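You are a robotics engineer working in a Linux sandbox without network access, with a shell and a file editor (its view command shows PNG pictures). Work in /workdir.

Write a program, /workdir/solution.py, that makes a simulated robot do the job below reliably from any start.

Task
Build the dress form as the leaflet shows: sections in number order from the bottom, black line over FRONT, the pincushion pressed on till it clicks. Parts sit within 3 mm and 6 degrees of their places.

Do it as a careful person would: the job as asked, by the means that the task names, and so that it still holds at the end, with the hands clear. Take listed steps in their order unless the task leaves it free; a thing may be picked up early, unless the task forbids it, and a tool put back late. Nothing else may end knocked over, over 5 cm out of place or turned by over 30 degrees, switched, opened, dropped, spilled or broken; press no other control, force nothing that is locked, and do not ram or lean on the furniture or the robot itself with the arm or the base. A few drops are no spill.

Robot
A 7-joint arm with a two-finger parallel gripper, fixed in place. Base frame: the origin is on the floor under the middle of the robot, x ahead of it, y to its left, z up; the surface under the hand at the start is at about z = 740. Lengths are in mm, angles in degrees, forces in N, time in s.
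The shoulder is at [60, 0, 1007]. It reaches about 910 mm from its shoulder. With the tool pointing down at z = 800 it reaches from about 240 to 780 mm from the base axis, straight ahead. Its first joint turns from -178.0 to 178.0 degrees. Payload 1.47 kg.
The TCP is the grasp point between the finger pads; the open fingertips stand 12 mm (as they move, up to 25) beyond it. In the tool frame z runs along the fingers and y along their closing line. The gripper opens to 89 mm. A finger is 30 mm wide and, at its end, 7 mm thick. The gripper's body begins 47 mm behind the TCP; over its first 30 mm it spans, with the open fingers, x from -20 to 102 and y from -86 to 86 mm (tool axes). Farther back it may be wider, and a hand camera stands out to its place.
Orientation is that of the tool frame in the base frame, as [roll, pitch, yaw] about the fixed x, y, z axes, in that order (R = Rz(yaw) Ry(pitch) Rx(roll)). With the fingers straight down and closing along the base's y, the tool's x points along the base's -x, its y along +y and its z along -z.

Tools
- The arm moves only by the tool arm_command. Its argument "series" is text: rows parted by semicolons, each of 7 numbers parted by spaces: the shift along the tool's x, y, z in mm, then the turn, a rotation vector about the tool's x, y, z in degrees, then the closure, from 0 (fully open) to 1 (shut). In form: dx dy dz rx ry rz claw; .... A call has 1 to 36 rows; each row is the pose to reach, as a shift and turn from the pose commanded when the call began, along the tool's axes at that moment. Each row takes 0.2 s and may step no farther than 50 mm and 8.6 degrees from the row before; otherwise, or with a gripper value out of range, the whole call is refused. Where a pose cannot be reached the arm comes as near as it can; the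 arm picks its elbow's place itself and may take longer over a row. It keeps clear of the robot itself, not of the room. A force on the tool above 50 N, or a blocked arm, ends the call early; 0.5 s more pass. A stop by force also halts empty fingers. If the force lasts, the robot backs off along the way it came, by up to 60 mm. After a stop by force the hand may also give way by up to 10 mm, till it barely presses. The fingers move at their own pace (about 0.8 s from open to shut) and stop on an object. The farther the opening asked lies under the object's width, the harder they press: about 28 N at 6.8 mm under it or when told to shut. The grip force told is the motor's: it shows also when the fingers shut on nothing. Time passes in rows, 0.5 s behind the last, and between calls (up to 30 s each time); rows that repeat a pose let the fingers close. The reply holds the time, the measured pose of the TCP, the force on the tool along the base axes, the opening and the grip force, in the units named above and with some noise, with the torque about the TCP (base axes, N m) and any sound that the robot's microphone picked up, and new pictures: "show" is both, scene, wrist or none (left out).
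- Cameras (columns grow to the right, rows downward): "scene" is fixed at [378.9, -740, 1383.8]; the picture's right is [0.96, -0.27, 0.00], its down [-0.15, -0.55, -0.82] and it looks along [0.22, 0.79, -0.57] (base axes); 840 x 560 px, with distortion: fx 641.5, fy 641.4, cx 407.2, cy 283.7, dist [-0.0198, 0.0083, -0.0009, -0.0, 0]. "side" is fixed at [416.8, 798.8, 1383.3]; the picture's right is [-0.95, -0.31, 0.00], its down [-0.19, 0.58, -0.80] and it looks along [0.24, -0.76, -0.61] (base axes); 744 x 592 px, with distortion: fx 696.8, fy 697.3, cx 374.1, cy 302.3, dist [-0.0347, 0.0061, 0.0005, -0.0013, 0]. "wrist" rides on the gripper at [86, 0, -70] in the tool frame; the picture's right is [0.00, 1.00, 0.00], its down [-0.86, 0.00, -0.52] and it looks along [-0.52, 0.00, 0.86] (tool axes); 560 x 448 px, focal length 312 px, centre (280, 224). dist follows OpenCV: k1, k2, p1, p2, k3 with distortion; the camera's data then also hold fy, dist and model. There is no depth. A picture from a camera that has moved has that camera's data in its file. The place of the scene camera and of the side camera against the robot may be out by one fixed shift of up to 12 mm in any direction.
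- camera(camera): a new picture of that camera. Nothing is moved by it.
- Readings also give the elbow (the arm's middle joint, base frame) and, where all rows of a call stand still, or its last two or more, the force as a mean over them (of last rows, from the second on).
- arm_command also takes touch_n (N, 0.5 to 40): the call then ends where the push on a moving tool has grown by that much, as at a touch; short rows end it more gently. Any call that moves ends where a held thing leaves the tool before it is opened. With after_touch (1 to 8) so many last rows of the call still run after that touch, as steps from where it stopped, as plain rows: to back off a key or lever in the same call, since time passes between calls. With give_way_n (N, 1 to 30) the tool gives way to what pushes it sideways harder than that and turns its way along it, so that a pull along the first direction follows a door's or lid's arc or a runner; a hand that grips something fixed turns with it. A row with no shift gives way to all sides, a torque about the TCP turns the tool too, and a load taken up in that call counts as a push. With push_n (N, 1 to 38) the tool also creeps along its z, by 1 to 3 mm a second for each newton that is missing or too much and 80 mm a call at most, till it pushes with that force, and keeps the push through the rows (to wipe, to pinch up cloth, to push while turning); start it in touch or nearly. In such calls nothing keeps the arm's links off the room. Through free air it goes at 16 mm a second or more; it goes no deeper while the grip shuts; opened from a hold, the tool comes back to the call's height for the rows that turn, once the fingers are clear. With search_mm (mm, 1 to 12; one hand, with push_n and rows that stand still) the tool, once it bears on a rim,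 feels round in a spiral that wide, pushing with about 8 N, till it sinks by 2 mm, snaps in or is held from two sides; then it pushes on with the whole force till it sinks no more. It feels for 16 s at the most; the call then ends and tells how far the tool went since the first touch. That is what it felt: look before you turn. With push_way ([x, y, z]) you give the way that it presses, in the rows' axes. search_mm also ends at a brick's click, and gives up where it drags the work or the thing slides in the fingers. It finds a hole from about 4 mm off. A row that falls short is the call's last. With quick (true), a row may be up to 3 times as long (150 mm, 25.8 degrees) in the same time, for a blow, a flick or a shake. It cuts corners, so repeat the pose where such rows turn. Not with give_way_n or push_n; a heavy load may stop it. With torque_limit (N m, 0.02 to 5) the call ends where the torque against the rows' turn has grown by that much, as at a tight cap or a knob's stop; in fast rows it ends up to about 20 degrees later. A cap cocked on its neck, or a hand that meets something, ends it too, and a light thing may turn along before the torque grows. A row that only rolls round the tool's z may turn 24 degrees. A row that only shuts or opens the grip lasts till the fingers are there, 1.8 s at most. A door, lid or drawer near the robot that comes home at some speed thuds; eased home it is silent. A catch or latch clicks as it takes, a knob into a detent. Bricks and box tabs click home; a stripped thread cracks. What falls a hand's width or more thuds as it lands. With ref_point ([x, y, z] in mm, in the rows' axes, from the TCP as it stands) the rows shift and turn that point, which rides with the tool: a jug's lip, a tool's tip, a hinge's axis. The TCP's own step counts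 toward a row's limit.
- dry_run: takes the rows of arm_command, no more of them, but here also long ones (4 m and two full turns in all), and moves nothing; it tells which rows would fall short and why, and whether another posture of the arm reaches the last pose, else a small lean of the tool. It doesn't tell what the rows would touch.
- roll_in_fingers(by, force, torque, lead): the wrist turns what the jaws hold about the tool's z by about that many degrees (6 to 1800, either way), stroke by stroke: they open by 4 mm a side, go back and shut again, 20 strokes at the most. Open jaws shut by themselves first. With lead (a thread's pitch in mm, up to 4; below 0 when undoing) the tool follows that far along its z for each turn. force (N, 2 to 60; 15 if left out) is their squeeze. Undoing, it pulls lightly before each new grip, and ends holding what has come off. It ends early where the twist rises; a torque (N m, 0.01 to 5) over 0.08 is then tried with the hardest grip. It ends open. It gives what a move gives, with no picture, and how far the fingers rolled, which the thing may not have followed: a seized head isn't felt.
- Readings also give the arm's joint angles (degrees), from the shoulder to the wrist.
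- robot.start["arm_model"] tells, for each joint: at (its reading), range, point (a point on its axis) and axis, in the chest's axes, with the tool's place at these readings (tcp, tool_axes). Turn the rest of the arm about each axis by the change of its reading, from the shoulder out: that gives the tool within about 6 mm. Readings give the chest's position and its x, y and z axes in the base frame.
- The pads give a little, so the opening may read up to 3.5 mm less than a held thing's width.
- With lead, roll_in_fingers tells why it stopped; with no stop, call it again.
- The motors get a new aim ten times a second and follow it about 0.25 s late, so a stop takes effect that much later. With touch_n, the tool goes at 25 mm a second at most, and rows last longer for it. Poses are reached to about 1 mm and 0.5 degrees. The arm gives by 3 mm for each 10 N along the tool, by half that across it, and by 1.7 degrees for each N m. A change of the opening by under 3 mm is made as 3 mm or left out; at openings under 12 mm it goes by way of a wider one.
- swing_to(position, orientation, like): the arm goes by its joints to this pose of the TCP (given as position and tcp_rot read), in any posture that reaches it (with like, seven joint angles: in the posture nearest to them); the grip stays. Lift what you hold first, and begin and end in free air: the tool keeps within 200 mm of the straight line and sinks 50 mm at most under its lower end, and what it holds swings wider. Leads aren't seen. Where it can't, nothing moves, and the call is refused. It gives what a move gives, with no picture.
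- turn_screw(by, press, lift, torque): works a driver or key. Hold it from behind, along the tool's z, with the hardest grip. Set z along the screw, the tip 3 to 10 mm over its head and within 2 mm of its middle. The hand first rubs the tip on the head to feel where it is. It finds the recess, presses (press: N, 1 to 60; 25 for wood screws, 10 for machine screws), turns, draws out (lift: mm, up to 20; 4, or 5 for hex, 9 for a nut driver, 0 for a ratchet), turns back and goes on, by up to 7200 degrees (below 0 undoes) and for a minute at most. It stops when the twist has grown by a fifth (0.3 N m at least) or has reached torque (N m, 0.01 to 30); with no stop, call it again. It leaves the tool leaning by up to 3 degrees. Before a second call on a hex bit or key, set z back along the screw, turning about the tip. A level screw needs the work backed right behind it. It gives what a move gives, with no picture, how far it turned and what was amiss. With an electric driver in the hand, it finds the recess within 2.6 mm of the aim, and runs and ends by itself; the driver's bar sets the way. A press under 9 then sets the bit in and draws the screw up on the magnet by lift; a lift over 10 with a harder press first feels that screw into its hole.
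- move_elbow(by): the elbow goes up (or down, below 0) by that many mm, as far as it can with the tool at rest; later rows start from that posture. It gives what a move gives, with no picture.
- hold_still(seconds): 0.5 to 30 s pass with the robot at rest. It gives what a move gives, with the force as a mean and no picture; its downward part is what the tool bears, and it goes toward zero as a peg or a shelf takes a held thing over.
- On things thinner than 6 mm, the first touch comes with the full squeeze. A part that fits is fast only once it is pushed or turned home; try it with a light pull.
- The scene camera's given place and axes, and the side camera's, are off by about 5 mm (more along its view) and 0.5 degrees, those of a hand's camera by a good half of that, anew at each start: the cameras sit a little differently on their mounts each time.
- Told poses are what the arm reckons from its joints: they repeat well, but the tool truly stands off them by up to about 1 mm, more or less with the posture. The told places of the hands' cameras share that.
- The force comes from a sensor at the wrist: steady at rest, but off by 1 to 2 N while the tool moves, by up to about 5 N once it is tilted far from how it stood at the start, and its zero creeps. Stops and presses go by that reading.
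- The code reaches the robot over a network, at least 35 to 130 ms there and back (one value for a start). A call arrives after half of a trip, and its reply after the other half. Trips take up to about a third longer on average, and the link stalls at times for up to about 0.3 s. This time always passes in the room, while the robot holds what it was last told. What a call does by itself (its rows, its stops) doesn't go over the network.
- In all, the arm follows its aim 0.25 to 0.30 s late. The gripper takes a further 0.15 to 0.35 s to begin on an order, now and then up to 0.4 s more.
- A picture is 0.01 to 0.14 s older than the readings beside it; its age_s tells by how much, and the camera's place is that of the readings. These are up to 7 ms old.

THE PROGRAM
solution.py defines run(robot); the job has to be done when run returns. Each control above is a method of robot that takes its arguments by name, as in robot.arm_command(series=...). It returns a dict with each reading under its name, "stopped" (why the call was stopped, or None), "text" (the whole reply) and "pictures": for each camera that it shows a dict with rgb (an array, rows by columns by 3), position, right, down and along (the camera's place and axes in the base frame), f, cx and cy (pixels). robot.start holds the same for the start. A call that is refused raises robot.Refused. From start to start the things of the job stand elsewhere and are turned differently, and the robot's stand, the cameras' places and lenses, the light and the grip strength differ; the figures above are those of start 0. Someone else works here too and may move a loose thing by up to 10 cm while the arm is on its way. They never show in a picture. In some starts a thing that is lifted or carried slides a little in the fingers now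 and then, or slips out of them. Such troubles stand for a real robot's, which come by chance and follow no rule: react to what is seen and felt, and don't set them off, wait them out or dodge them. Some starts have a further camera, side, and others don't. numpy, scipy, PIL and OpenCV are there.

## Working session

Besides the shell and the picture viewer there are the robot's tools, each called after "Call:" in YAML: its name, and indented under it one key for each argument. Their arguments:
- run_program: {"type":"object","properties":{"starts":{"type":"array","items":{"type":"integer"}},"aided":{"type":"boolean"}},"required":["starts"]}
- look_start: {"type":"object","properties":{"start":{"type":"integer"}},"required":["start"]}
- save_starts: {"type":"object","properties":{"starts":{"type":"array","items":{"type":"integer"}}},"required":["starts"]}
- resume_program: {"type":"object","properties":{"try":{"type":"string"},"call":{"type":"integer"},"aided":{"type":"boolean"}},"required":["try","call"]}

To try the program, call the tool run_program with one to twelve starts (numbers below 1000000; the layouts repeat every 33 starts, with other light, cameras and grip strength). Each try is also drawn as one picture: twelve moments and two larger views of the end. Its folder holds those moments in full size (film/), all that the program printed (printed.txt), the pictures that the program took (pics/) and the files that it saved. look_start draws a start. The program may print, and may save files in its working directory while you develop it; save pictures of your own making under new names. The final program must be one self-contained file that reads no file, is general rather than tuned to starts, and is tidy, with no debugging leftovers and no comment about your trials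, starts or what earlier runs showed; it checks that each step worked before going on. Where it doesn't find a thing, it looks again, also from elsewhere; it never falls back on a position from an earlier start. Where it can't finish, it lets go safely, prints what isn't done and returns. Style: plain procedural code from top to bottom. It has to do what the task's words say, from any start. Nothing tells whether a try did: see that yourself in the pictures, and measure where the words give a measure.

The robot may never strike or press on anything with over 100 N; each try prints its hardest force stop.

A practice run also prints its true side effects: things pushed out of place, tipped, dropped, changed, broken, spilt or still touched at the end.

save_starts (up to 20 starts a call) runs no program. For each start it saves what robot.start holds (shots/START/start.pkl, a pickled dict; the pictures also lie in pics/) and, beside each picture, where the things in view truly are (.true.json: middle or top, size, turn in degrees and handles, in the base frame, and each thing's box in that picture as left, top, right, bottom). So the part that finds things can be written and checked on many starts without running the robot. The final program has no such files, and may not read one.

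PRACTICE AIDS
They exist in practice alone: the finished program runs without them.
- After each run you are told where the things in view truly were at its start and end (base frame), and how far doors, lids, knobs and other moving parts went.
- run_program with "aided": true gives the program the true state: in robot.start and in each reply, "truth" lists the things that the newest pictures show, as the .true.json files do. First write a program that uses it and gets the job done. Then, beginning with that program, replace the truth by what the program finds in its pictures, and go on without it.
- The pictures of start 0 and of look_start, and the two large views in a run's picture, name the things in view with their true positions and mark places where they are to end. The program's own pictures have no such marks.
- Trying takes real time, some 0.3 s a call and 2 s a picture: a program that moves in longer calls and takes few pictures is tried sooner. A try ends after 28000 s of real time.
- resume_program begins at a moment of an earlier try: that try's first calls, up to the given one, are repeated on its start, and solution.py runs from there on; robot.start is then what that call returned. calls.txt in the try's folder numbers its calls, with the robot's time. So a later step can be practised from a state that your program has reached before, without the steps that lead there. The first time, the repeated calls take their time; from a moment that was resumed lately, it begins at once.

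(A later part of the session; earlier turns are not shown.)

Call:
run_program:
  starts: [3,4,6,8,10,11,12,14,16,19]
  aided: true

```text
start 3: the program ran to its end; ended at 1111 s after 795 calls; force stops 0; side effects: none; picture: runs/016_start3/film.png
truly, at the start (base frame, mm): iron form foot middle [589.0, 99.0, 755.0], turned -95.0 degrees; form post middle [758.0, -196.0, 774.0], turned -104.0 degrees; form plate middle [428.0, 116.0, 753.0], turned -11.0 degrees; seat section middle [669.0, -107.0, 751.0], turned -95.0 degrees; hip section middle [549.0, 235.0, 751.0], turned -131.0 degrees; haunch section middle [560.0, -217.0, 751.0], turned -34.0 degrees; belly section middle [641.0, 232.0, 751.0], turned -89.0 degrees; waist section middle [761.0, -33.0, 751.0], turned -108.0 degrees; midriff section middle [557.0, -50.0, 751.0], turned -127.0 degrees; rib section middle [781.0, 375.0, 751.0], turned -54.0 degrees; bust section middle [673.0, -223.0, 751.0], turned -72.0 degrees; chest section middle [639.0, 360.0, 751.0], turned -56.0 degrees; shoulder section middle [724.0, 226.0, 751.0], turned -76.0 degrees; form neck middle [859.0, -200.0, 759.0], turned -32.0 degrees; neck ring middle [711.0, 128.0, 744.0], turned -171.0 degrees; red pincushion middle [686.0, 16.0, 754.0], turned -149.0 degrees
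truly, at the end (base frame, mm): iron form foot middle [589.0, 99.0, 755.0], turned -95.0 degrees; form post middle [589.0, 99.0, 786.0], turned 175.0 degrees; form plate middle [589.0, 99.0, 819.0], turned 85.0 degrees; seat section middle [591.0, 99.0, 837.0], turned -95.0 degrees; hip section middle [592.0, 99.0, 854.0], turned -95.0 degrees; haunch section middle [592.0, 99.0, 871.0], turned -95.0 degrees; belly section middle [590.0, 99.0, 888.0], turned -95.0 degrees; waist section middle [589.0, 99.0, 905.0], turned -95.0 degrees; midriff section middle [587.0, 99.0, 922.0], turned -95.0 degrees; rib section middle [585.0, 99.0, 939.0], turned -94.0 degrees; bust section middle [586.0, 99.0, 956.0], turned -95.0 degrees; chest section middle [587.0, 99.0, 973.0], turned -95.0 degrees; shoulder section middle [590.0, 99.0, 990.0], turned -94.0 degrees; form neck middle [591.0, 98.0, 1014.0], turned -94.0 degrees; neck ring middle [591.0, 98.0, 1020.0], turned 88.0 degrees; red pincushion middle [590.0, 99.0, 1038.0], turned -161.0 degrees
The neck is not where it was.
Trouble: the neck has been moved
The dress form is built, and the pincushion has clicked home.
built 16 cpu 53

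start 4: the program ran to its end; ended at 990 s after 722 calls; force stops 0; side effects: none; picture: runs/016_start4/film.png
truly, at the start (base frame, mm): iron form foot middle [531.0, -28.0, 755.0], turned -79.0 degrees; form post middle [435.0, -33.0, 774.0], turned 25.0 degrees; form plate middle [531.0, 126.0, 753.0], turned 74.0 degrees; seat section middle [612.0, -163.0, 751.0], turned -54.0 degrees; hip section middle [622.0, 276.0, 751.0], turned -113.0 degrees; haunch section middle [404.0, -200.0, 751.0], turned 102.0 degrees; belly section middle [611.0, 130.0, 751.0], turned -95.0 degrees; waist section middle [628.0, -266.0, 751.0], turned -92.0 degrees; midriff section middle [501.0, -217.0, 751.0], turned -116.0 degrees; rib section middle [826.0, 271.0, 751.0], turned 137.0 degrees; bust section middle [507.0, -319.0, 751.0], turned -72.0 degrees; chest section middle [391.0, 242.0, 751.0], turned -50.0 degrees; shoulder section middle [704.0, 149.0, 751.0], turned -116.0 degrees; form neck middle [671.0, -54.0, 759.0], turned -70.0 degrees; neck ring middle [665.0, 31.0, 744.0], turned 68.0 degrees; red pincushion middle [726.0, 20.0, 754.0], turned 88.0 degrees
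truly, at the end (base frame, mm): iron form foot middle [531.0, -28.0, 755.0], turned -79.0 degrees; form post middle [531.0, -28.0, 786.0], turned 11.0 degrees; form plate middle [532.0, -28.0, 819.0], turned -79.0 degrees; seat section middle [534.0, -28.0, 837.0], turned -79.0 degrees; hip section middle [534.0, -28.0, 854.0], turned -79.0 degrees; haunch section middle [534.0, -28.0, 871.0], turned -79.0 degrees; belly section middle [533.0, -28.0, 888.0], turned -79.0 degrees; waist section middle [531.0, -28.0, 905.0], turned -79.0 degrees; midriff section middle [530.0, -29.0, 922.0], turned -79.0 degrees; rib section middle [527.0, -29.0, 939.0], turned -79.0 degrees; bust section middle [528.0, -29.0, 956.0], turned -79.0 degrees; chest section middle [529.0, -29.0, 973.0], turned -79.0 degrees; shoulder section middle [532.0, -29.0, 990.0], turned -79.0 degrees; form neck middle [533.0, -29.0, 1014.0], turned -79.0 degrees; neck ring middle [532.0, -30.0, 1020.0], turned 88.0 degrees; red pincushion middle [532.0, -29.0, 1038.0], turned 59.0 degrees
The dress form is built, and the pincushion has clicked home.
built 16 cpu 39

start 6: the program ran to its end; ended at 1039 s after 770 calls; force stops 0; side effects: none; picture: runs/016_start6/film.png
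truly, at the start (base frame, mm): iron form foot middle [523.0, 16.0, 755.0], turned -23.0 degrees; form post middle [345.0, -7.0, 774.0], turned 67.0 degrees; form plate middle [444.0, 204.0, 753.0], turned -168.0 degrees; seat section middle [602.0, -132.0, 751.0], turned -90.0 degrees; hip section middle [622.0, 305.0, 751.0], turned -103.0 degrees; haunch section middle [442.0, -258.0, 751.0], turned -87.0 degrees; belly section middle [595.0, 164.0, 751.0], turned -129.0 degrees; waist section middle [681.0, -139.0, 751.0], turned -96.0 degrees; midriff section middle [512.0, -97.0, 751.0], turned 7.0 degrees; rib section middle [804.0, 291.0, 751.0], turned -99.0 degrees; bust section middle [593.0, -258.0, 751.0], turned -84.0 degrees; chest section middle [492.0, 310.0, 751.0], turned -63.0 degrees; shoulder section middle [688.0, 187.0, 751.0], turned -88.0 degrees; form neck middle [442.0, -145.0, 759.0], turned 14.0 degrees; neck ring middle [368.0, 53.0, 744.0], turned -22.0 degrees; red pincushion middle [658.0, 47.0, 754.0], turned 60.0 degrees
truly, at the end (base frame, mm): iron form foot middle [521.0, 16.0, 755.0], turned -23.0 degrees; form post middle [521.0, 16.0, 786.0], turned 67.0 degrees; form plate middle [522.0, 16.0, 819.0], turned 157.0 degrees; seat section middle [523.0, 18.0, 837.0], turned -23.0 degrees; hip section middle [523.0, 18.0, 854.0], turned -23.0 degrees; haunch section middle [523.0, 18.0, 871.0], turned -23.0 degrees; belly section middle [522.0, 17.0, 888.0], turned -23.0 degrees; waist section middle [522.0, 15.0, 905.0], turned -23.0 degrees; midriff section middle [521.0, 14.0, 922.0], turned -22.0 degrees; rib section middle [520.0, 11.0, 939.0], turned -22.0 degrees; bust section middle [520.0, 12.0, 956.0], turned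 -23.0 degrees; chest section middle [521.0, 13.0, 973.0], turned -23.0 degrees; shoulder section middle [522.0, 15.0, 990.0], turned -23.0 degrees; form neck middle [522.0, 15.0, 1014.0], turned -23.0 degrees; neck ring middle [522.0, 15.0, 1020.0], turned -170.0 degrees; red pincushion middle [522.0, 15.0, 1038.0], turned 43.0 degrees
Trouble: the fingers did not close on the ring as they should
The dress form is built, and the pincushion has clicked home.
built 16 cpu 39

start 8: the program ran to its end; ended at 1079 s after 785 calls; force stops 0; side effects: none; picture: runs/016_start8/film.png
truly, at the start (base frame, mm): iron form foot middle [520.0, 34.0, 755.0], turned -9.0 degrees; form post middle [751.0, -110.0, 774.0], turned 44.0 degrees; form plate middle [481.0, 164.0, 753.0], turned 119.0 degrees; seat section middle [651.0, -123.0, 751.0], turned -81.0 degrees; hip section middle [671.0, 354.0, 751.0], turned -93.0 degrees; haunch section middle [495.0, -224.0, 751.0], turned -67.0 degrees; belly section middle [630.0, 223.0, 751.0], turned 66.0 degrees; waist section middle [662.0, -19.0, 751.0], turned -77.0 degrees; midriff section middle [469.0, -82.0, 751.0], turned -75.0 degrees; rib section middle [769.0, 351.0, 751.0], turned -68.0 degrees; bust section middle [599.0, -242.0, 751.0], turned -70.0 degrees; chest section middle [459.0, 301.0, 751.0], turned -86.0 degrees; shoulder section middle [731.0, 144.0, 751.0], turned -128.0 degrees; form neck middle [828.0, -246.0, 759.0], turned -145.0 degrees; neck ring middle [746.0, 236.0, 744.0], turned 134.0 degrees; red pincushion middle [750.0, -32.0, 754.0], turned -2.0 degrees
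truly, at the end (base frame, mm): iron form foot middle [520.0, 34.0, 755.0], turned -9.0 degrees; form post middle [520.0, 34.0, 786.0], turned 81.0 degrees; form plate middle [520.0, 34.0, 819.0], turned 170.0 degrees; seat section middle [520.0, 37.0, 837.0], turned -9.0 degrees; hip section middle [520.0, 37.0, 854.0], turned -9.0 degrees; haunch section middle [520.0, 37.0, 871.0], turned -9.0 degrees; belly section middle [520.0, 36.0, 888.0], turned -9.0 degrees; waist section middle [520.0, 34.0, 905.0], turned -9.0 degrees; midriff section middle [520.0, 32.0, 922.0], turned -9.0 degrees; rib section middle [519.0, 29.0, 939.0], turned -10.0 degrees; bust section middle [519.0, 30.0, 956.0], turned -10.0 degrees; chest section middle [519.0, 31.0, 973.0], turned -9.0 degrees; shoulder section middle [520.0, 34.0, 990.0], turned -9.0 degrees; form neck middle [520.0, 34.0, 1014.0], turned -9.0 degrees; neck ring middle [520.0, 33.0, 1020.0], turned 151.0 degrees; red pincushion middle [520.0, 33.0, 1038.0], turned -15.0 degrees
Trouble: the fingers did not close on the ring as they should
The seat is not where it was.
Trouble: something is in the way under the pincushion
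The dress form is built, and the pincushion has clicked home.
built 16 cpu 43

start 10: the program ran to its end; ended at 985 s after 709 calls; force stops 0; side effects: none; picture: runs/016_start10/film.png
truly, at the start (base frame, mm): iron form foot middle [433.0, -147.0, 755.0], turned 173.0 degrees; form post middle [620.0, -79.0, 774.0], turned 21.0 degrees; form plate middle [386.0, 128.0, 753.0], turned 173.0 degrees; seat section middle [618.0, -205.0, 751.0], turned -82.0 degrees; hip section middle [638.0, 144.0, 751.0], turned -88.0 degrees; haunch section middle [486.0, -385.0, 751.0], turned -80.0 degrees; belly section middle [548.0, 84.0, 751.0], turned -93.0 degrees; waist section middle [659.0, -314.0, 751.0], turned -102.0 degrees; midriff section middle [406.0, -264.0, 751.0], turned -83.0 degrees; rib section middle [720.0, 163.0, 751.0], turned -88.0 degrees; bust section middle [653.0, -416.0, 751.0], turned 143.0 degrees; chest section middle [536.0, 219.0, 751.0], turned -12.0 degrees; shoulder section middle [693.0, -17.0, 751.0], turned -93.0 degrees; form neck middle [814.0, -354.0, 759.0], turned -129.0 degrees; neck ring middle [552.0, -23.0, 744.0], turned 121.0 degrees; red pincushion middle [690.0, -137.0, 754.0], turned 81.0 degrees
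truly, at the end (base frame, mm): iron form foot middle [432.0, -147.0, 755.0], turned 173.0 degrees; form post middle [432.0, -147.0, 786.0], turned -7.0 degrees; form plate middle [432.0, -147.0, 819.0], turned 173.0 degrees; seat section middle [432.0, -150.0, 837.0], turned 173.0 degrees; hip section middle [432.0, -150.0, 854.0], turned 173.0 degrees; haunch section middle [432.0, -150.0, 871.0], turned 173.0 degrees; belly section middle [432.0, -149.0, 888.0], turned 173.0 degrees; waist section middle [432.0, -147.0, 905.0], turned 173.0 degrees; midriff section middle [432.0, -146.0, 922.0], turned 173.0 degrees; rib section middle [433.0, -143.0, 939.0], turned 172.0 degrees; bust section middle [432.0, -144.0, 956.0], turned 172.0 degrees; chest section middle [432.0, -146.0, 973.0], turned 172.0 degrees; shoulder section middle [432.0, -148.0, 990.0], turned 172.0 degrees; form neck middle [431.0, -149.0, 1014.0], turned 172.0 degrees; neck ring middle [431.0, -149.0, 1020.0], turned 14.0 degrees; red pincushion middle [431.0, -149.0, 1038.0], turned -3.0 degrees
The dress form is built, and the pincushion has clicked home.
built 16 cpu 33

start 11: the program ran to its end; ended at 1034 s after 750 calls; force stops 0; side effects: none; picture: runs/016_start11/film.png
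truly, at the start (base frame, mm): iron form foot middle [537.0, -85.0, 755.0], turned -6.0 degrees; form post middle [637.0, -110.0, 774.0], turned 38.0 degrees; form plate middle [410.0, 105.0, 753.0], turned -1.0 degrees; seat section middle [609.0, -223.0, 751.0], turned -85.0 degrees; hip section middle [627.0, 205.0, 751.0], turned -102.0 degrees; haunch section middle [444.0, -322.0, 751.0], turned -97.0 degrees; belly section middle [605.0, 40.0, 751.0], turned -57.0 degrees; waist section middle [720.0, -227.0, 751.0], turned -65.0 degrees; midriff section middle [403.0, -168.0, 751.0], turned 128.0 degrees; rib section middle [766.0, 229.0, 751.0], turned -113.0 degrees; bust section middle [565.0, -378.0, 751.0], turned -121.0 degrees; chest section middle [462.0, 228.0, 751.0], turned -105.0 degrees; shoulder section middle [709.0, 96.0, 751.0], turned -98.0 degrees; form neck middle [742.0, -416.0, 759.0], turned -52.0 degrees; neck ring middle [698.0, -41.0, 744.0], turned -14.0 degrees; red pincushion middle [740.0, -147.0, 754.0], turned 21.0 degrees
truly, at the end (base frame, mm): iron form foot middle [537.0, -85.0, 755.0], turned -6.0 degrees; form post middle [538.0, -85.0, 786.0], turned -6.0 degrees; form plate middle [538.0, -84.0, 819.0], turned -6.0 degrees; seat section middle [538.0, -82.0, 837.0], turned -6.0 degrees; hip section middle [538.0, -82.0, 854.0], turned -6.0 degrees; haunch section middle [538.0, -82.0, 871.0], turned -6.0 degrees; belly section middle [538.0, -83.0, 888.0], turned -6.0 degrees; waist section middle [538.0, -85.0, 905.0], turned -6.0 degrees; midriff section middle [538.0, -87.0, 922.0], turned -6.0 degrees; rib section middle [538.0, -90.0, 939.0], turned -6.0 degrees; bust section middle [537.0, -89.0, 956.0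], turned -6.0 degrees; chest section middle [538.0, -88.0, 973.0], turned -6.0 degrees; shoulder section middle [538.0, -85.0, 990.0], turned -6.0 degrees; form neck middle [538.0, -85.0, 1014.0], turned -6.0 degrees; neck ring middle [538.0, -86.0, 1020.0], turned -26.0 degrees; red pincushion middle [538.0, -86.0, 1038.0], turned 1.0 degrees
The dress form is built, and the pincushion has clicked home.
built 16 cpu 38

start 12: the program ran to its end; ended at 1172 s after 824 calls; force stops 0; side effects: none; picture: runs/016_start12/film.png
truly, at the start (base frame, mm): iron form foot middle [518.0, -35.0, 755.0], turned 22.0 degrees; form post middle [726.0, -333.0, 774.0], turned 0.0 degrees; form plate middle [535.0, 145.0, 753.0], turned -6.0 degrees; seat section middle [651.0, -140.0, 751.0], turned 73.0 degrees; hip section middle [687.0, 264.0, 751.0], turned -96.0 degrees; haunch section middle [519.0, -266.0, 751.0], turned -65.0 degrees; belly section middle [664.0, 31.0, 751.0], turned -114.0 degrees; waist section middle [756.0, -208.0, 751.0], turned -57.0 degrees; midriff section middle [508.0, -161.0, 751.0], turned -113.0 degrees; rib section middle [810.0, 249.0, 751.0], turned -86.0 degrees; bust section middle [643.0, -322.0, 751.0], turned -122.0 degrees; chest section middle [520.0, 268.0, 751.0], turned -67.0 degrees; shoulder section middle [712.0, 147.0, 751.0], turned -122.0 degrees; form neck middle [665.0, -406.0, 759.0], turned -2.0 degrees; neck ring middle [430.0, 72.0, 744.0], turned 61.0 degrees; red pincushion middle [757.0, -108.0, 754.0], turned -113.0 degrees
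truly, at the end (base frame, mm): iron form foot middle [518.0, -35.0, 755.0], turned 22.0 degrees; form post middle [518.0, -35.0, 786.0], turned -68.0 degrees; form plate middle [518.0, -34.0, 819.0], turned 22.0 degrees; seat section middle [518.0, -33.0, 837.0], turned 22.0 degrees; hip section middle [517.0, -33.0, 854.0], turned 22.0 degrees; haunch section middle [517.0, -33.0, 871.0], turned 22.0 degrees; belly section middle [518.0, -34.0, 888.0], turned 22.0 degrees; waist section middle [518.0, -35.0, 905.0], turned 22.0 degrees; midriff section middle [519.0, -36.0, 922.0], turned 22.0 degrees; rib section middle [520.0, -39.0, 939.0], turned 22.0 degrees; bust section middle [520.0, -38.0, 956.0], turned 22.0 degrees; chest section middle [519.0, -36.0, 973.0], turned 21.0 degrees; shoulder section middle [518.0, -34.0, 990.0], turned 22.0 degrees; form neck middle [518.0, -34.0, 1014.0], turned 22.0 degrees; neck ring middle [519.0, -34.0, 1020.0], turned 49.0 degrees; red pincushion middle [519.0, -34.0, 1038.0], turned -88.0 degrees
The haunch is not where it was.
Trouble: the haunch lies otherwise than planned for
Trouble: the belly slipped out of the fingers
The dress form is built, and the pincushion has clicked home.
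built 16 cpu 58

start 14: the program ran to its end; ended at 1142 s after 794 calls; force stops 0; side effects: none; picture: runs/016_start14/film.png
truly, at the start (base frame, mm): iron form foot middle [579.0, 11.0, 755.0], turned 176.0 degrees; form post middle [597.0, -87.0, 774.0], turned 97.0 degrees; form plate middle [376.0, -64.0, 753.0], turned -159.0 degrees; seat section middle [604.0, -179.0, 751.0], turned -98.0 degrees; hip section middle [621.0, 238.0, 751.0], turned -96.0 degrees; haunch section middle [451.0, -288.0, 751.0], turned 55.0 degrees; belly section middle [528.0, 139.0, 751.0], turned -101.0 degrees; waist section middle [731.0, -188.0, 751.0], turned -67.0 degrees; midriff section middle [506.0, -103.0, 751.0], turned 51.0 degrees; rib section middle [817.0, 229.0, 751.0], turned -93.0 degrees; bust section middle [630.0, -287.0, 751.0], turned -105.0 degrees; chest section middle [428.0, 245.0, 751.0], turned 143.0 degrees; shoulder section middle [731.0, 93.0, 751.0], turned -82.0 degrees; form neck middle [687.0, -29.0, 759.0], turned -92.0 degrees; neck ring middle [418.0, -181.0, 744.0], turned -119.0 degrees; red pincushion middle [734.0, -112.0, 754.0], turned 95.0 degrees
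truly, at the end (base frame, mm): iron form foot middle [579.0, 11.0, 755.0], turned 176.0 degrees; form post middle [580.0, 11.0, 786.0], turned -94.0 degrees; form plate middle [580.0, 12.0, 819.0], turned 176.0 degrees; seat section middle [579.0, 10.0, 837.0], turned 176.0 degrees; hip section middle [579.0, 9.0, 854.0], turned 176.0 degrees; haunch section middle [579.0, 9.0, 871.0], turned 176.0 degrees; belly section middle [579.0, 10.0, 888.0], turned 176.0 degrees; waist section middle [580.0, 12.0, 905.0], turned 176.0 degrees; midriff section middle [579.0, 13.0, 922.0], turned 176.0 degrees; rib section middle [579.0, 16.0, 939.0], turned 176.0 degrees; bust section middle [579.0, 15.0, 956.0], turned 176.0 degrees; chest section middle [579.0, 13.0, 973.0], turned 176.0 degrees; shoulder section middle [579.0, 10.0, 990.0], turned 176.0 degrees; form neck middle [579.0, 10.0, 1014.0], turned 176.0 degrees; neck ring middle [580.0, 10.0, 1020.0], turned 145.0 degrees; red pincushion middle [580.0, 10.0, 1038.0], turned 46.0 degrees
Trouble: the fingers did not close on the pincushion as they should
The dress form is built, and the pincushion has clicked home.
built 16 cpu 42

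start 16: the program ran to its end; ended at 2396 s after 1570 calls; force stops 0; side effects: form plate is still touched; picture: runs/016_start16/film.png
truly, at the start (base frame, mm): iron form foot middle [540.0, -20.0, 755.0], turned -90.0 degrees; form post middle [530.0, 122.0, 774.0], turned 9.0 degrees; form plate middle [361.0, 131.0, 753.0], turned 19.0 degrees; seat section middle [614.0, -147.0, 751.0], turned -85.0 degrees; hip section middle [622.0, 262.0, 751.0], turned -93.0 degrees; haunch section middle [433.0, -317.0, 751.0], turned -3.0 degrees; belly section middle [608.0, 96.0, 751.0], turned -90.0 degrees; waist section middle [720.0, -149.0, 751.0], turned -86.0 degrees; midriff section middle [443.0, -138.0, 751.0], turned -47.0 degrees; rib section middle [728.0, 265.0, 751.0], turned 32.0 degrees; bust section middle [715.0, -291.0, 751.0], turned -76.0 degrees; chest section middle [496.0, 213.0, 751.0], turned 80.0 degrees; shoulder section middle [724.0, 150.0, 751.0], turned -86.0 degrees; form neck middle [676.0, -395.0, 759.0], turned 23.0 degrees; neck ring middle [433.0, -13.0, 744.0], turned -15.0 degrees; red pincushion middle [632.0, -51.0, 754.0], turned -168.0 degrees
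truly, at the end (base frame, mm): iron form foot middle [539.0, -20.0, 755.0], turned -89.0 degrees; form post middle [539.0, -20.0, 786.0], turned -89.0 degrees; form plate middle [160.0, 114.0, 751.0], turned 90.0 degrees; seat section middle [614.0, -147.0, 751.0], turned -85.0 degrees; hip section middle [622.0, 262.0, 751.0], turned -93.0 degrees; haunch section middle [433.0, -317.0, 751.0], turned -3.0 degrees; belly section middle [608.0, 96.0, 751.0], turned -90.0 degrees; waist section middle [720.0, -149.0, 751.0], turned -86.0 degrees; midriff section middle [443.0, -138.0, 751.0], turned -47.0 degrees; rib section middle [728.0, 265.0, 751.0], turned 32.0 degrees; bust section middle [715.0, -291.0, 751.0], turned -76.0 degrees; chest section middle [496.0, 213.0, 751.0], turned 80.0 degrees; shoulder section middle [724.0, 150.0, 751.0], turned -86.0 degrees; form neck middle [565.0, -261.0, 754.0], turned 107.0 degrees; neck ring middle [380.0, 181.0, 744.0], turned 13.0 degrees; red pincushion middle [341.0, -200.0, 754.0], turned 110.0 degrees
Trouble: the plate slipped out of the fingers
The neck is not where it was.
Trouble: the neck lies otherwise than planned for
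Trouble: the neck slipped out of the fingers
Trouble: the neck cannot be taken where it lies
Trouble: the neck cannot be taken where it lies
Trouble: the plate is not to be found
Trouble: the plate is not to be found
Trouble: the plate is not to be found
Trouble: the plate is not to be found
Trouble: the plate is not to be found
Trouble: the plate is not to be found
Trouble: the plate is not to be found
Not done: plate, seat, hip, haunch, belly, waist, midriff, rib, bust, chest, shoulder, neck, ring, pincushion
built 2 cpu 89

start 19: the program ran to its end; ended at 1004 s after 724 calls; force stops 0; side effects: none; picture: runs/016_start19/film.png
truly, at the start (base frame, mm): iron form foot middle [591.0, -36.0, 755.0], turned 163.0 degrees; form post middle [758.0, -138.0, 774.0], turned -73.0 degrees; form plate middle [405.0, -2.0, 753.0], turned -87.0 degrees; seat section middle [619.0, -172.0, 751.0], turned -70.0 degrees; hip section middle [624.0, 279.0, 751.0], turned -92.0 degrees; haunch section middle [421.0, -273.0, 751.0], turned -89.0 degrees; belly section middle [596.0, 111.0, 751.0], turned -104.0 degrees; waist section middle [636.0, -273.0, 751.0], turned -89.0 degrees; midriff section middle [401.0, -165.0, 751.0], turned -93.0 degrees; rib section middle [704.0, 236.0, 751.0], turned -81.0 degrees; bust section middle [511.0, -323.0, 751.0], turned -109.0 degrees; chest section middle [499.0, 178.0, 751.0], turned -57.0 degrees; shoulder section middle [708.0, 107.0, 751.0], turned -103.0 degrees; form neck middle [477.0, -427.0, 759.0], turned 85.0 degrees; neck ring middle [768.0, 334.0, 744.0], turned 87.0 degrees; red pincushion middle [726.0, -43.0, 754.0], turned 56.0 degrees
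truly, at the end (base frame, mm): iron form foot middle [591.0, -36.0, 755.0], turned 163.0 degrees; form post middle [591.0, -36.0, 786.0], turned 73.0 degrees; form plate middle [592.0, -36.0, 819.0], turned -17.0 degrees; seat section middle [591.0, -38.0, 837.0], turned 163.0 degrees; hip section middle [591.0, -38.0, 854.0], turned 163.0 degrees; haunch section middle [591.0, -38.0, 871.0], turned 163.0 degrees; belly section middle [591.0, -36.0, 888.0], turned 162.0 degrees; waist section middle [591.0, -35.0, 905.0], turned 163.0 degrees; midriff section middle [592.0, -34.0, 922.0], turned 162.0 degrees; rib section middle [593.0, -31.0, 939.0], turned 162.0 degrees; bust section middle [593.0, -32.0, 956.0], turned 162.0 degrees; chest section middle [593.0, -33.0, 973.0], turned 163.0 degrees; shoulder section middle [592.0, -36.0, 990.0], turned 163.0 degrees; form neck middle [593.0, -36.0, 1014.0], turned 163.0 degrees; neck ring middle [593.0, -36.0, 1020.0], turned -138.0 degrees; red pincushion middle [593.0, -35.0, 1038.0], turned -132.0 degrees
The dress form is built, and the pincushion has clicked home.
built 16 cpu 37
```

```bash
cd /workdir; cut -c1-190 runs/016_start16/log.txt | head -70
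```

```text
36 67 aside plate
38 77 grasp plate 0.00 [360.96 130.86 739.74] [-0.07 -0.02 -1.00] -0.07 49.98 -14.00
57 101 PRINT Trouble: the plate slipped out of the fingers [362.00 131.40 847.70]
60 104 TRUEMOVE form plate [361.00 131.00 753.00] [160.00 37.00 751.00] [78.00 50.00 26.00]
63 109 form foot 0.79 [0.20 -0.13] -0.24 [0.18 -0.14] -0.23
63 109 check foot 0.76
152 243 aside neck
158 255 grasp neck 0.00 [676.19 -394.79 739.74] [0.22 -0.16 -0.96] 0.28 33.80 3.25
161 261 TRUEMOVE form neck [676.00 -395.00 759.00] [628.00 -460.00 759.00] [34.00 29.00 38.00]
161 261 PRINT The neck is not where it was. [678.20 -395.80 845.30]
161 261 PRINT Trouble: the neck lies otherwise than planned for [678.20 -395.80 845.30]
245 378 aside neck
251 390 grasp neck 0.00 [627.95 -460.20 739.74] [0.21 -0.18 -0.96] 0.28 33.80 2.97
268 413 load neck 0.84 [-0.12 -0.33 0.13] [-0.29 -0.22 0.82]
268 413 rest neck [540.15 -420.48 739.74] 0.00 16.42
269 414 PRINT Trouble: the neck slipped out of the fingers [546.10 -424.70 853.00]
276 426 form foot 0.81 [-0.03 -0.00] -0.20 [-0.03 -0.01] -0.21
276 426 check foot 0.77
361 550 aside neck
368 562 PRINT Trouble: the neck cannot be taken where it lies [580.90 -315.70 873.80]
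454 690 aside ring
457 695 grasp ring 0.00 [432.81 -12.58 739.74] [0.00 0.00 -1.00] 0.00 33.00 -10.94
473 719 load ring 0.74 [-0.78 -0.35 1.19] [-0.44 0.05 0.02]
473 719 rest ring [380.00 180.00 739.74] 0.00 0.51
476 722 load ring 0.74 [-0.48 0.30 0.37] [0.45 0.03 -0.01]
568 856 aside pincushion
571 861 grasp pincushion 0.00 [632.12 -50.45 739.74] [0.00 0.00 -1.00] 0.00 34.20 -15.65
581 879 load pincushion 0.85 [-1.28 -0.45 -0.50] [6.10 -0.39 -0.35]
581 879 rest pincushion [340.42 -201.24 741.27] 5.56 8.48
584 883 load pincushion 0.90 [0.04 -0.01 -0.10] [0.74 0.23 -0.38]
677 1034 aside pincushion
681 1041 grasp pincushion 0.00 [340.94 -201.54 739.74] [0.00 0.00 -1.00] 0.00 34.20 -15.65
691 1060 load pincushion 0.89 [-0.92 -0.54 0.18] [-0.39 -0.37 -0.38]
691 1060 rest pincushion [340.00 -200.00 739.74] 0.00 0.54
693 1062 load pincushion 0.88 [-0.11 0.04 0.04] [-0.20 0.00 -0.27]
803 1234 load post 0.64 [-1.55 -0.41 1.02] [0.24 0.35 2.11]
805 1237 load post 0.63 [0.05 -0.02 -0.29] [-0.05 -0.30 -0.29]
805 1237 form foot 0.92 [-0.01 0.19] 0.35 [-0.02 0.19] 0.35
807 1240 load post 0.70 [0.08 0.26 -0.17] [0.04 0.17 0.11]
814 1247 mate 16.87 [0.13 0.52] [-0.20 -0.30 0.60]
815 1248 feel 16.87 [0.03 0.42] [-0.70 -0.20 3.00] [-0.05 0.10 -0.02]
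816 1249 feel 16.77 [0.03 0.42] [-2.70 0.00 7.00] [-0.07 0.15 -0.04]
817 1251 feel 16.67 [0.03 0.42] [-3.60 0.00 8.80] [-0.08 0.20 -0.05]
818 1252 feel 16.17 [-0.36 0.30] [-1.50 0.20 7.30] [-0.08 0.15 -0.04]
819 1253 feel 16.07 [-0.46 0.30] [-2.10 0.50 9.50] [-0.10 0.16 -0.05]
820 1254 feel 16.07 [-0.46 0.20] [-3.00 0.70 11.40] [-0.14 0.19 -0.07]
821 1256 feel 15.97 [-0.66 0.09] [-1.40 -0.10 10.70] [-0.13 0.16 -0.06]
822 1257 feel 15.87 [-0.75 -0.01] [-1.40 0.00 10.70] [-0.14 0.15 -0.06]
825 1260 load post 0.68 [-0.25 0.06 -0.42] [-0.26 -0.07 -1.70]
825 1260 form foot 0.89 [-0.03 -1.12] 0.40 [-0.03 -1.12] 0.41
827 1263 load post 0.69 [1.02 0.08 -0.03] [0.01 0.07 -0.16]
829 1266 mate 16.48 [-0.13 -0.01] [-0.40 -0.50 0.20]
830 1267 feel 16.48 [-0.13 -0.01] [-1.10 -0.40 2.40] [-0.09 0.03 -0.02]
831 1268 feel 16.38 [-0.13 0.09] [-3.10 -0.20 6.30] [-0.08 0.09 -0.02]
832 1269 feel 16.28 [-0.33 0.09] [-3.20 0.70 7.90] [-0.08 0.10 -0.03]
833 1271 feel 16.18 [-0.53 0.08] [-2.30 0.00 9.20] [-0.07 0.09 -0.03]
834 1272 feel 16.08 [-0.63 -0.02] [-2.00 0.10 8.90] [-0.09 0.11 -0.03]
835 1273 feel 16.08 [-0.62 -0.22] [-1.40 -0.80 10.20] [-0.07 0.07 -0.01]
836 1274 feel 11.18 [-1.71 0.08] [3.00 0.10 0.60] [-0.05 -0.13 -0.05]
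837 1278 mate -0.42 [-1.78 0.09] [3.20 0.10 -0.30]
841 1284 seated post 0.90 [-0.09 -0.04 -0.50] [0.15 0.13 0.02]
930 1419 aside neck
937 1431 PRINT Trouble: the neck cannot be taken where it lies [581.60 -317.00 872.40]
1028 1574 PRINT Trouble: the plate is not to be found [706.80 302.90 961.90]
1118 1711 PRINT Trouble: the plate is not to be found [707.30 302.60 961.90]
1208 1850 PRINT Trouble: the plate is not to be found [707.10 302.50 961.90]
1298 1983 PRINT Trouble: the plate is not to be found [707.40 302.90 961.80]
1388 2117 PRINT Trouble: the plate is not to be found [706.90 302.80 961.50]
1478 2249 PRINT Trouble: the plate is not to be found [706.70 303.10 962.00]
1569 2394 PRINT Trouble: the plate is not to be found [707.20 302.30 961.80]
```

View /workdir/runs/016_start16/film.png

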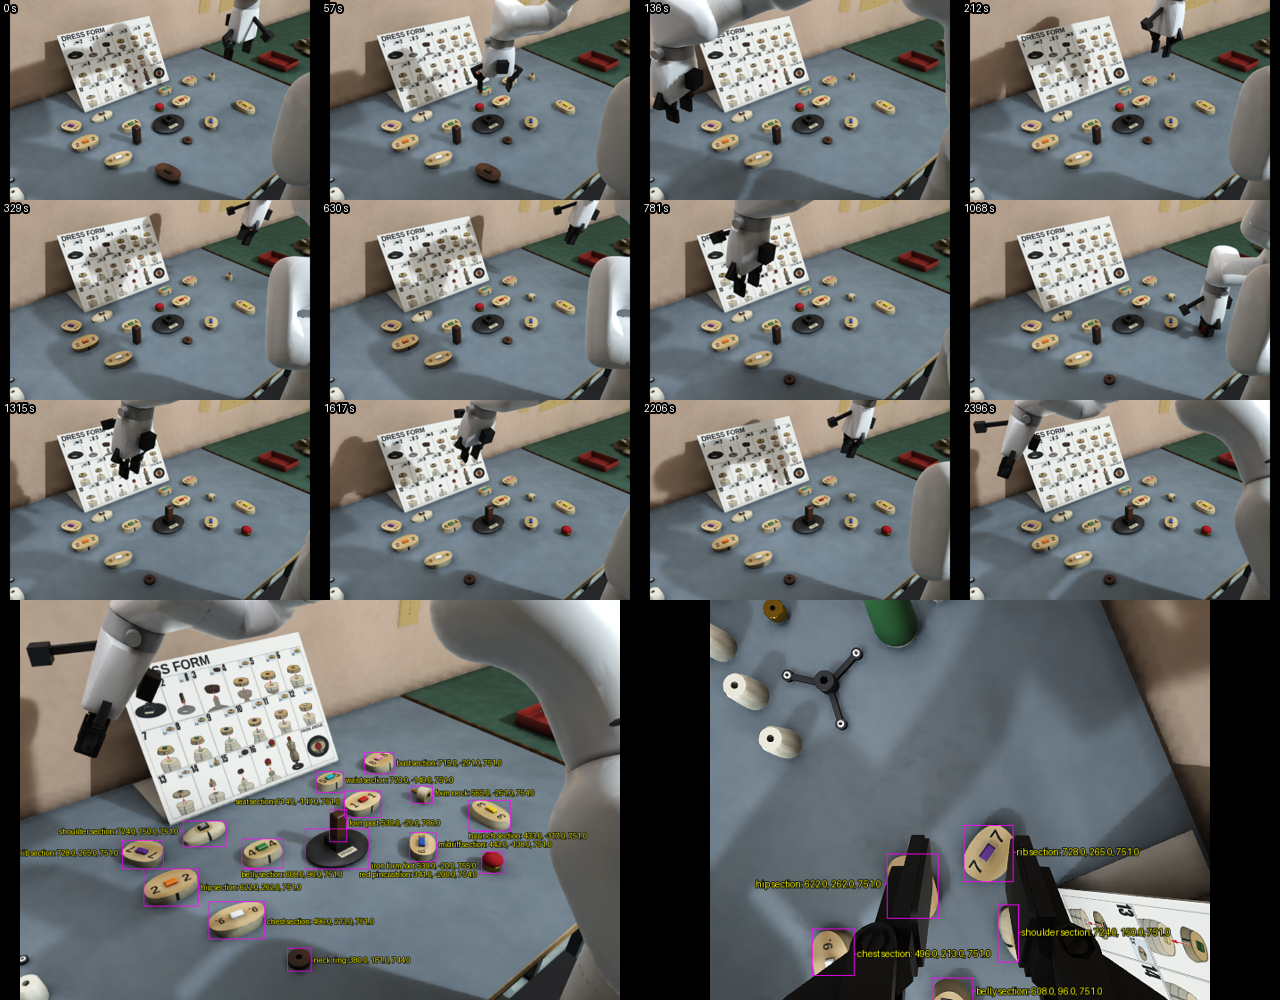

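```bash
cd /workdir; sed -n 38,62p runs/016_start16/calls.txt | cut -c1-220; ls runs/016_start16/pics | sed -n 38,56p; ls runs/016_start16/film; cat mont.py
```

```text
38 76.7 s arm_command
39 78.8 s arm_command
40 80.6 s swing_to
41 81.4 s arm_command
42 82.3 s arm_command
43 83.2 s arm_command
44 84.0 s arm_command
45 84.8 s arm_command
46 85.7 s arm_command
47 86.5 s arm_command
48 90.2 s arm_command
49 91.0 s arm_command
50 91.8 s arm_command
51 92.7 s arm_command
52 93.5 s arm_command
53 94.3 s arm_command
54 95.2 s arm_command
55 97.0 s arm_command
56 98.2 s arm_command
57 100.8 s arm_command
58 102.2 s swing_to
59 103.7 s swing_to
60 104.5 s arm_command
61 106.2 s swing_to
62 107.8 s swing_to
045_wrist.png
048_wrist.json
048_wrist.png
051_wrist.json
051_wrist.png
075_wrist.json
075_wrist.png
079_wrist.json
079_wrist.png
083_wrist.json
083_wrist.png
086_wrist.json
086_wrist.png
088_wrist.json
088_wrist.png
092_wrist.json
092_wrist.png
094_wrist.json
094_wrist.png
00_0s.png
01_57s.png
02_136s.png
03_212s.png
04_329s.png
05_630s.png
06_781s.png
07_1068s.png
08_1315s.png
09_1617s.png
10_2206s.png
11_2396s.png
import sys,cv2,numpy as np
def mont(ims,cols,scale=1.0):
    ims=[cv2.resize(i,None,fx=scale,fy=scale,interpolation=cv2.INTER_AREA if scale<1 else cv2.INTER_CUBIC) for i in ims]
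    h=max(i.shape[0] for i in ims);w=max(i.shape[1] for i in ims)
    rows=(len(ims)+cols-1)//cols
    M=np.zeros((h*rows,w*cols,3),np.uint8)
    for k,i in enumerate(ims):
        M[k//cols*h:k//cols*h+i.shape[0],k%cols*w:k%cols*w+i.shape[1]]=i
    return M
if __name__=='__main__':
    cv2.imwrite(sys.argv[1],mont([cv2.imread(f) for f in sys.argv[4:]],int(sys.argv[2]),float(sys.argv[3])))
```

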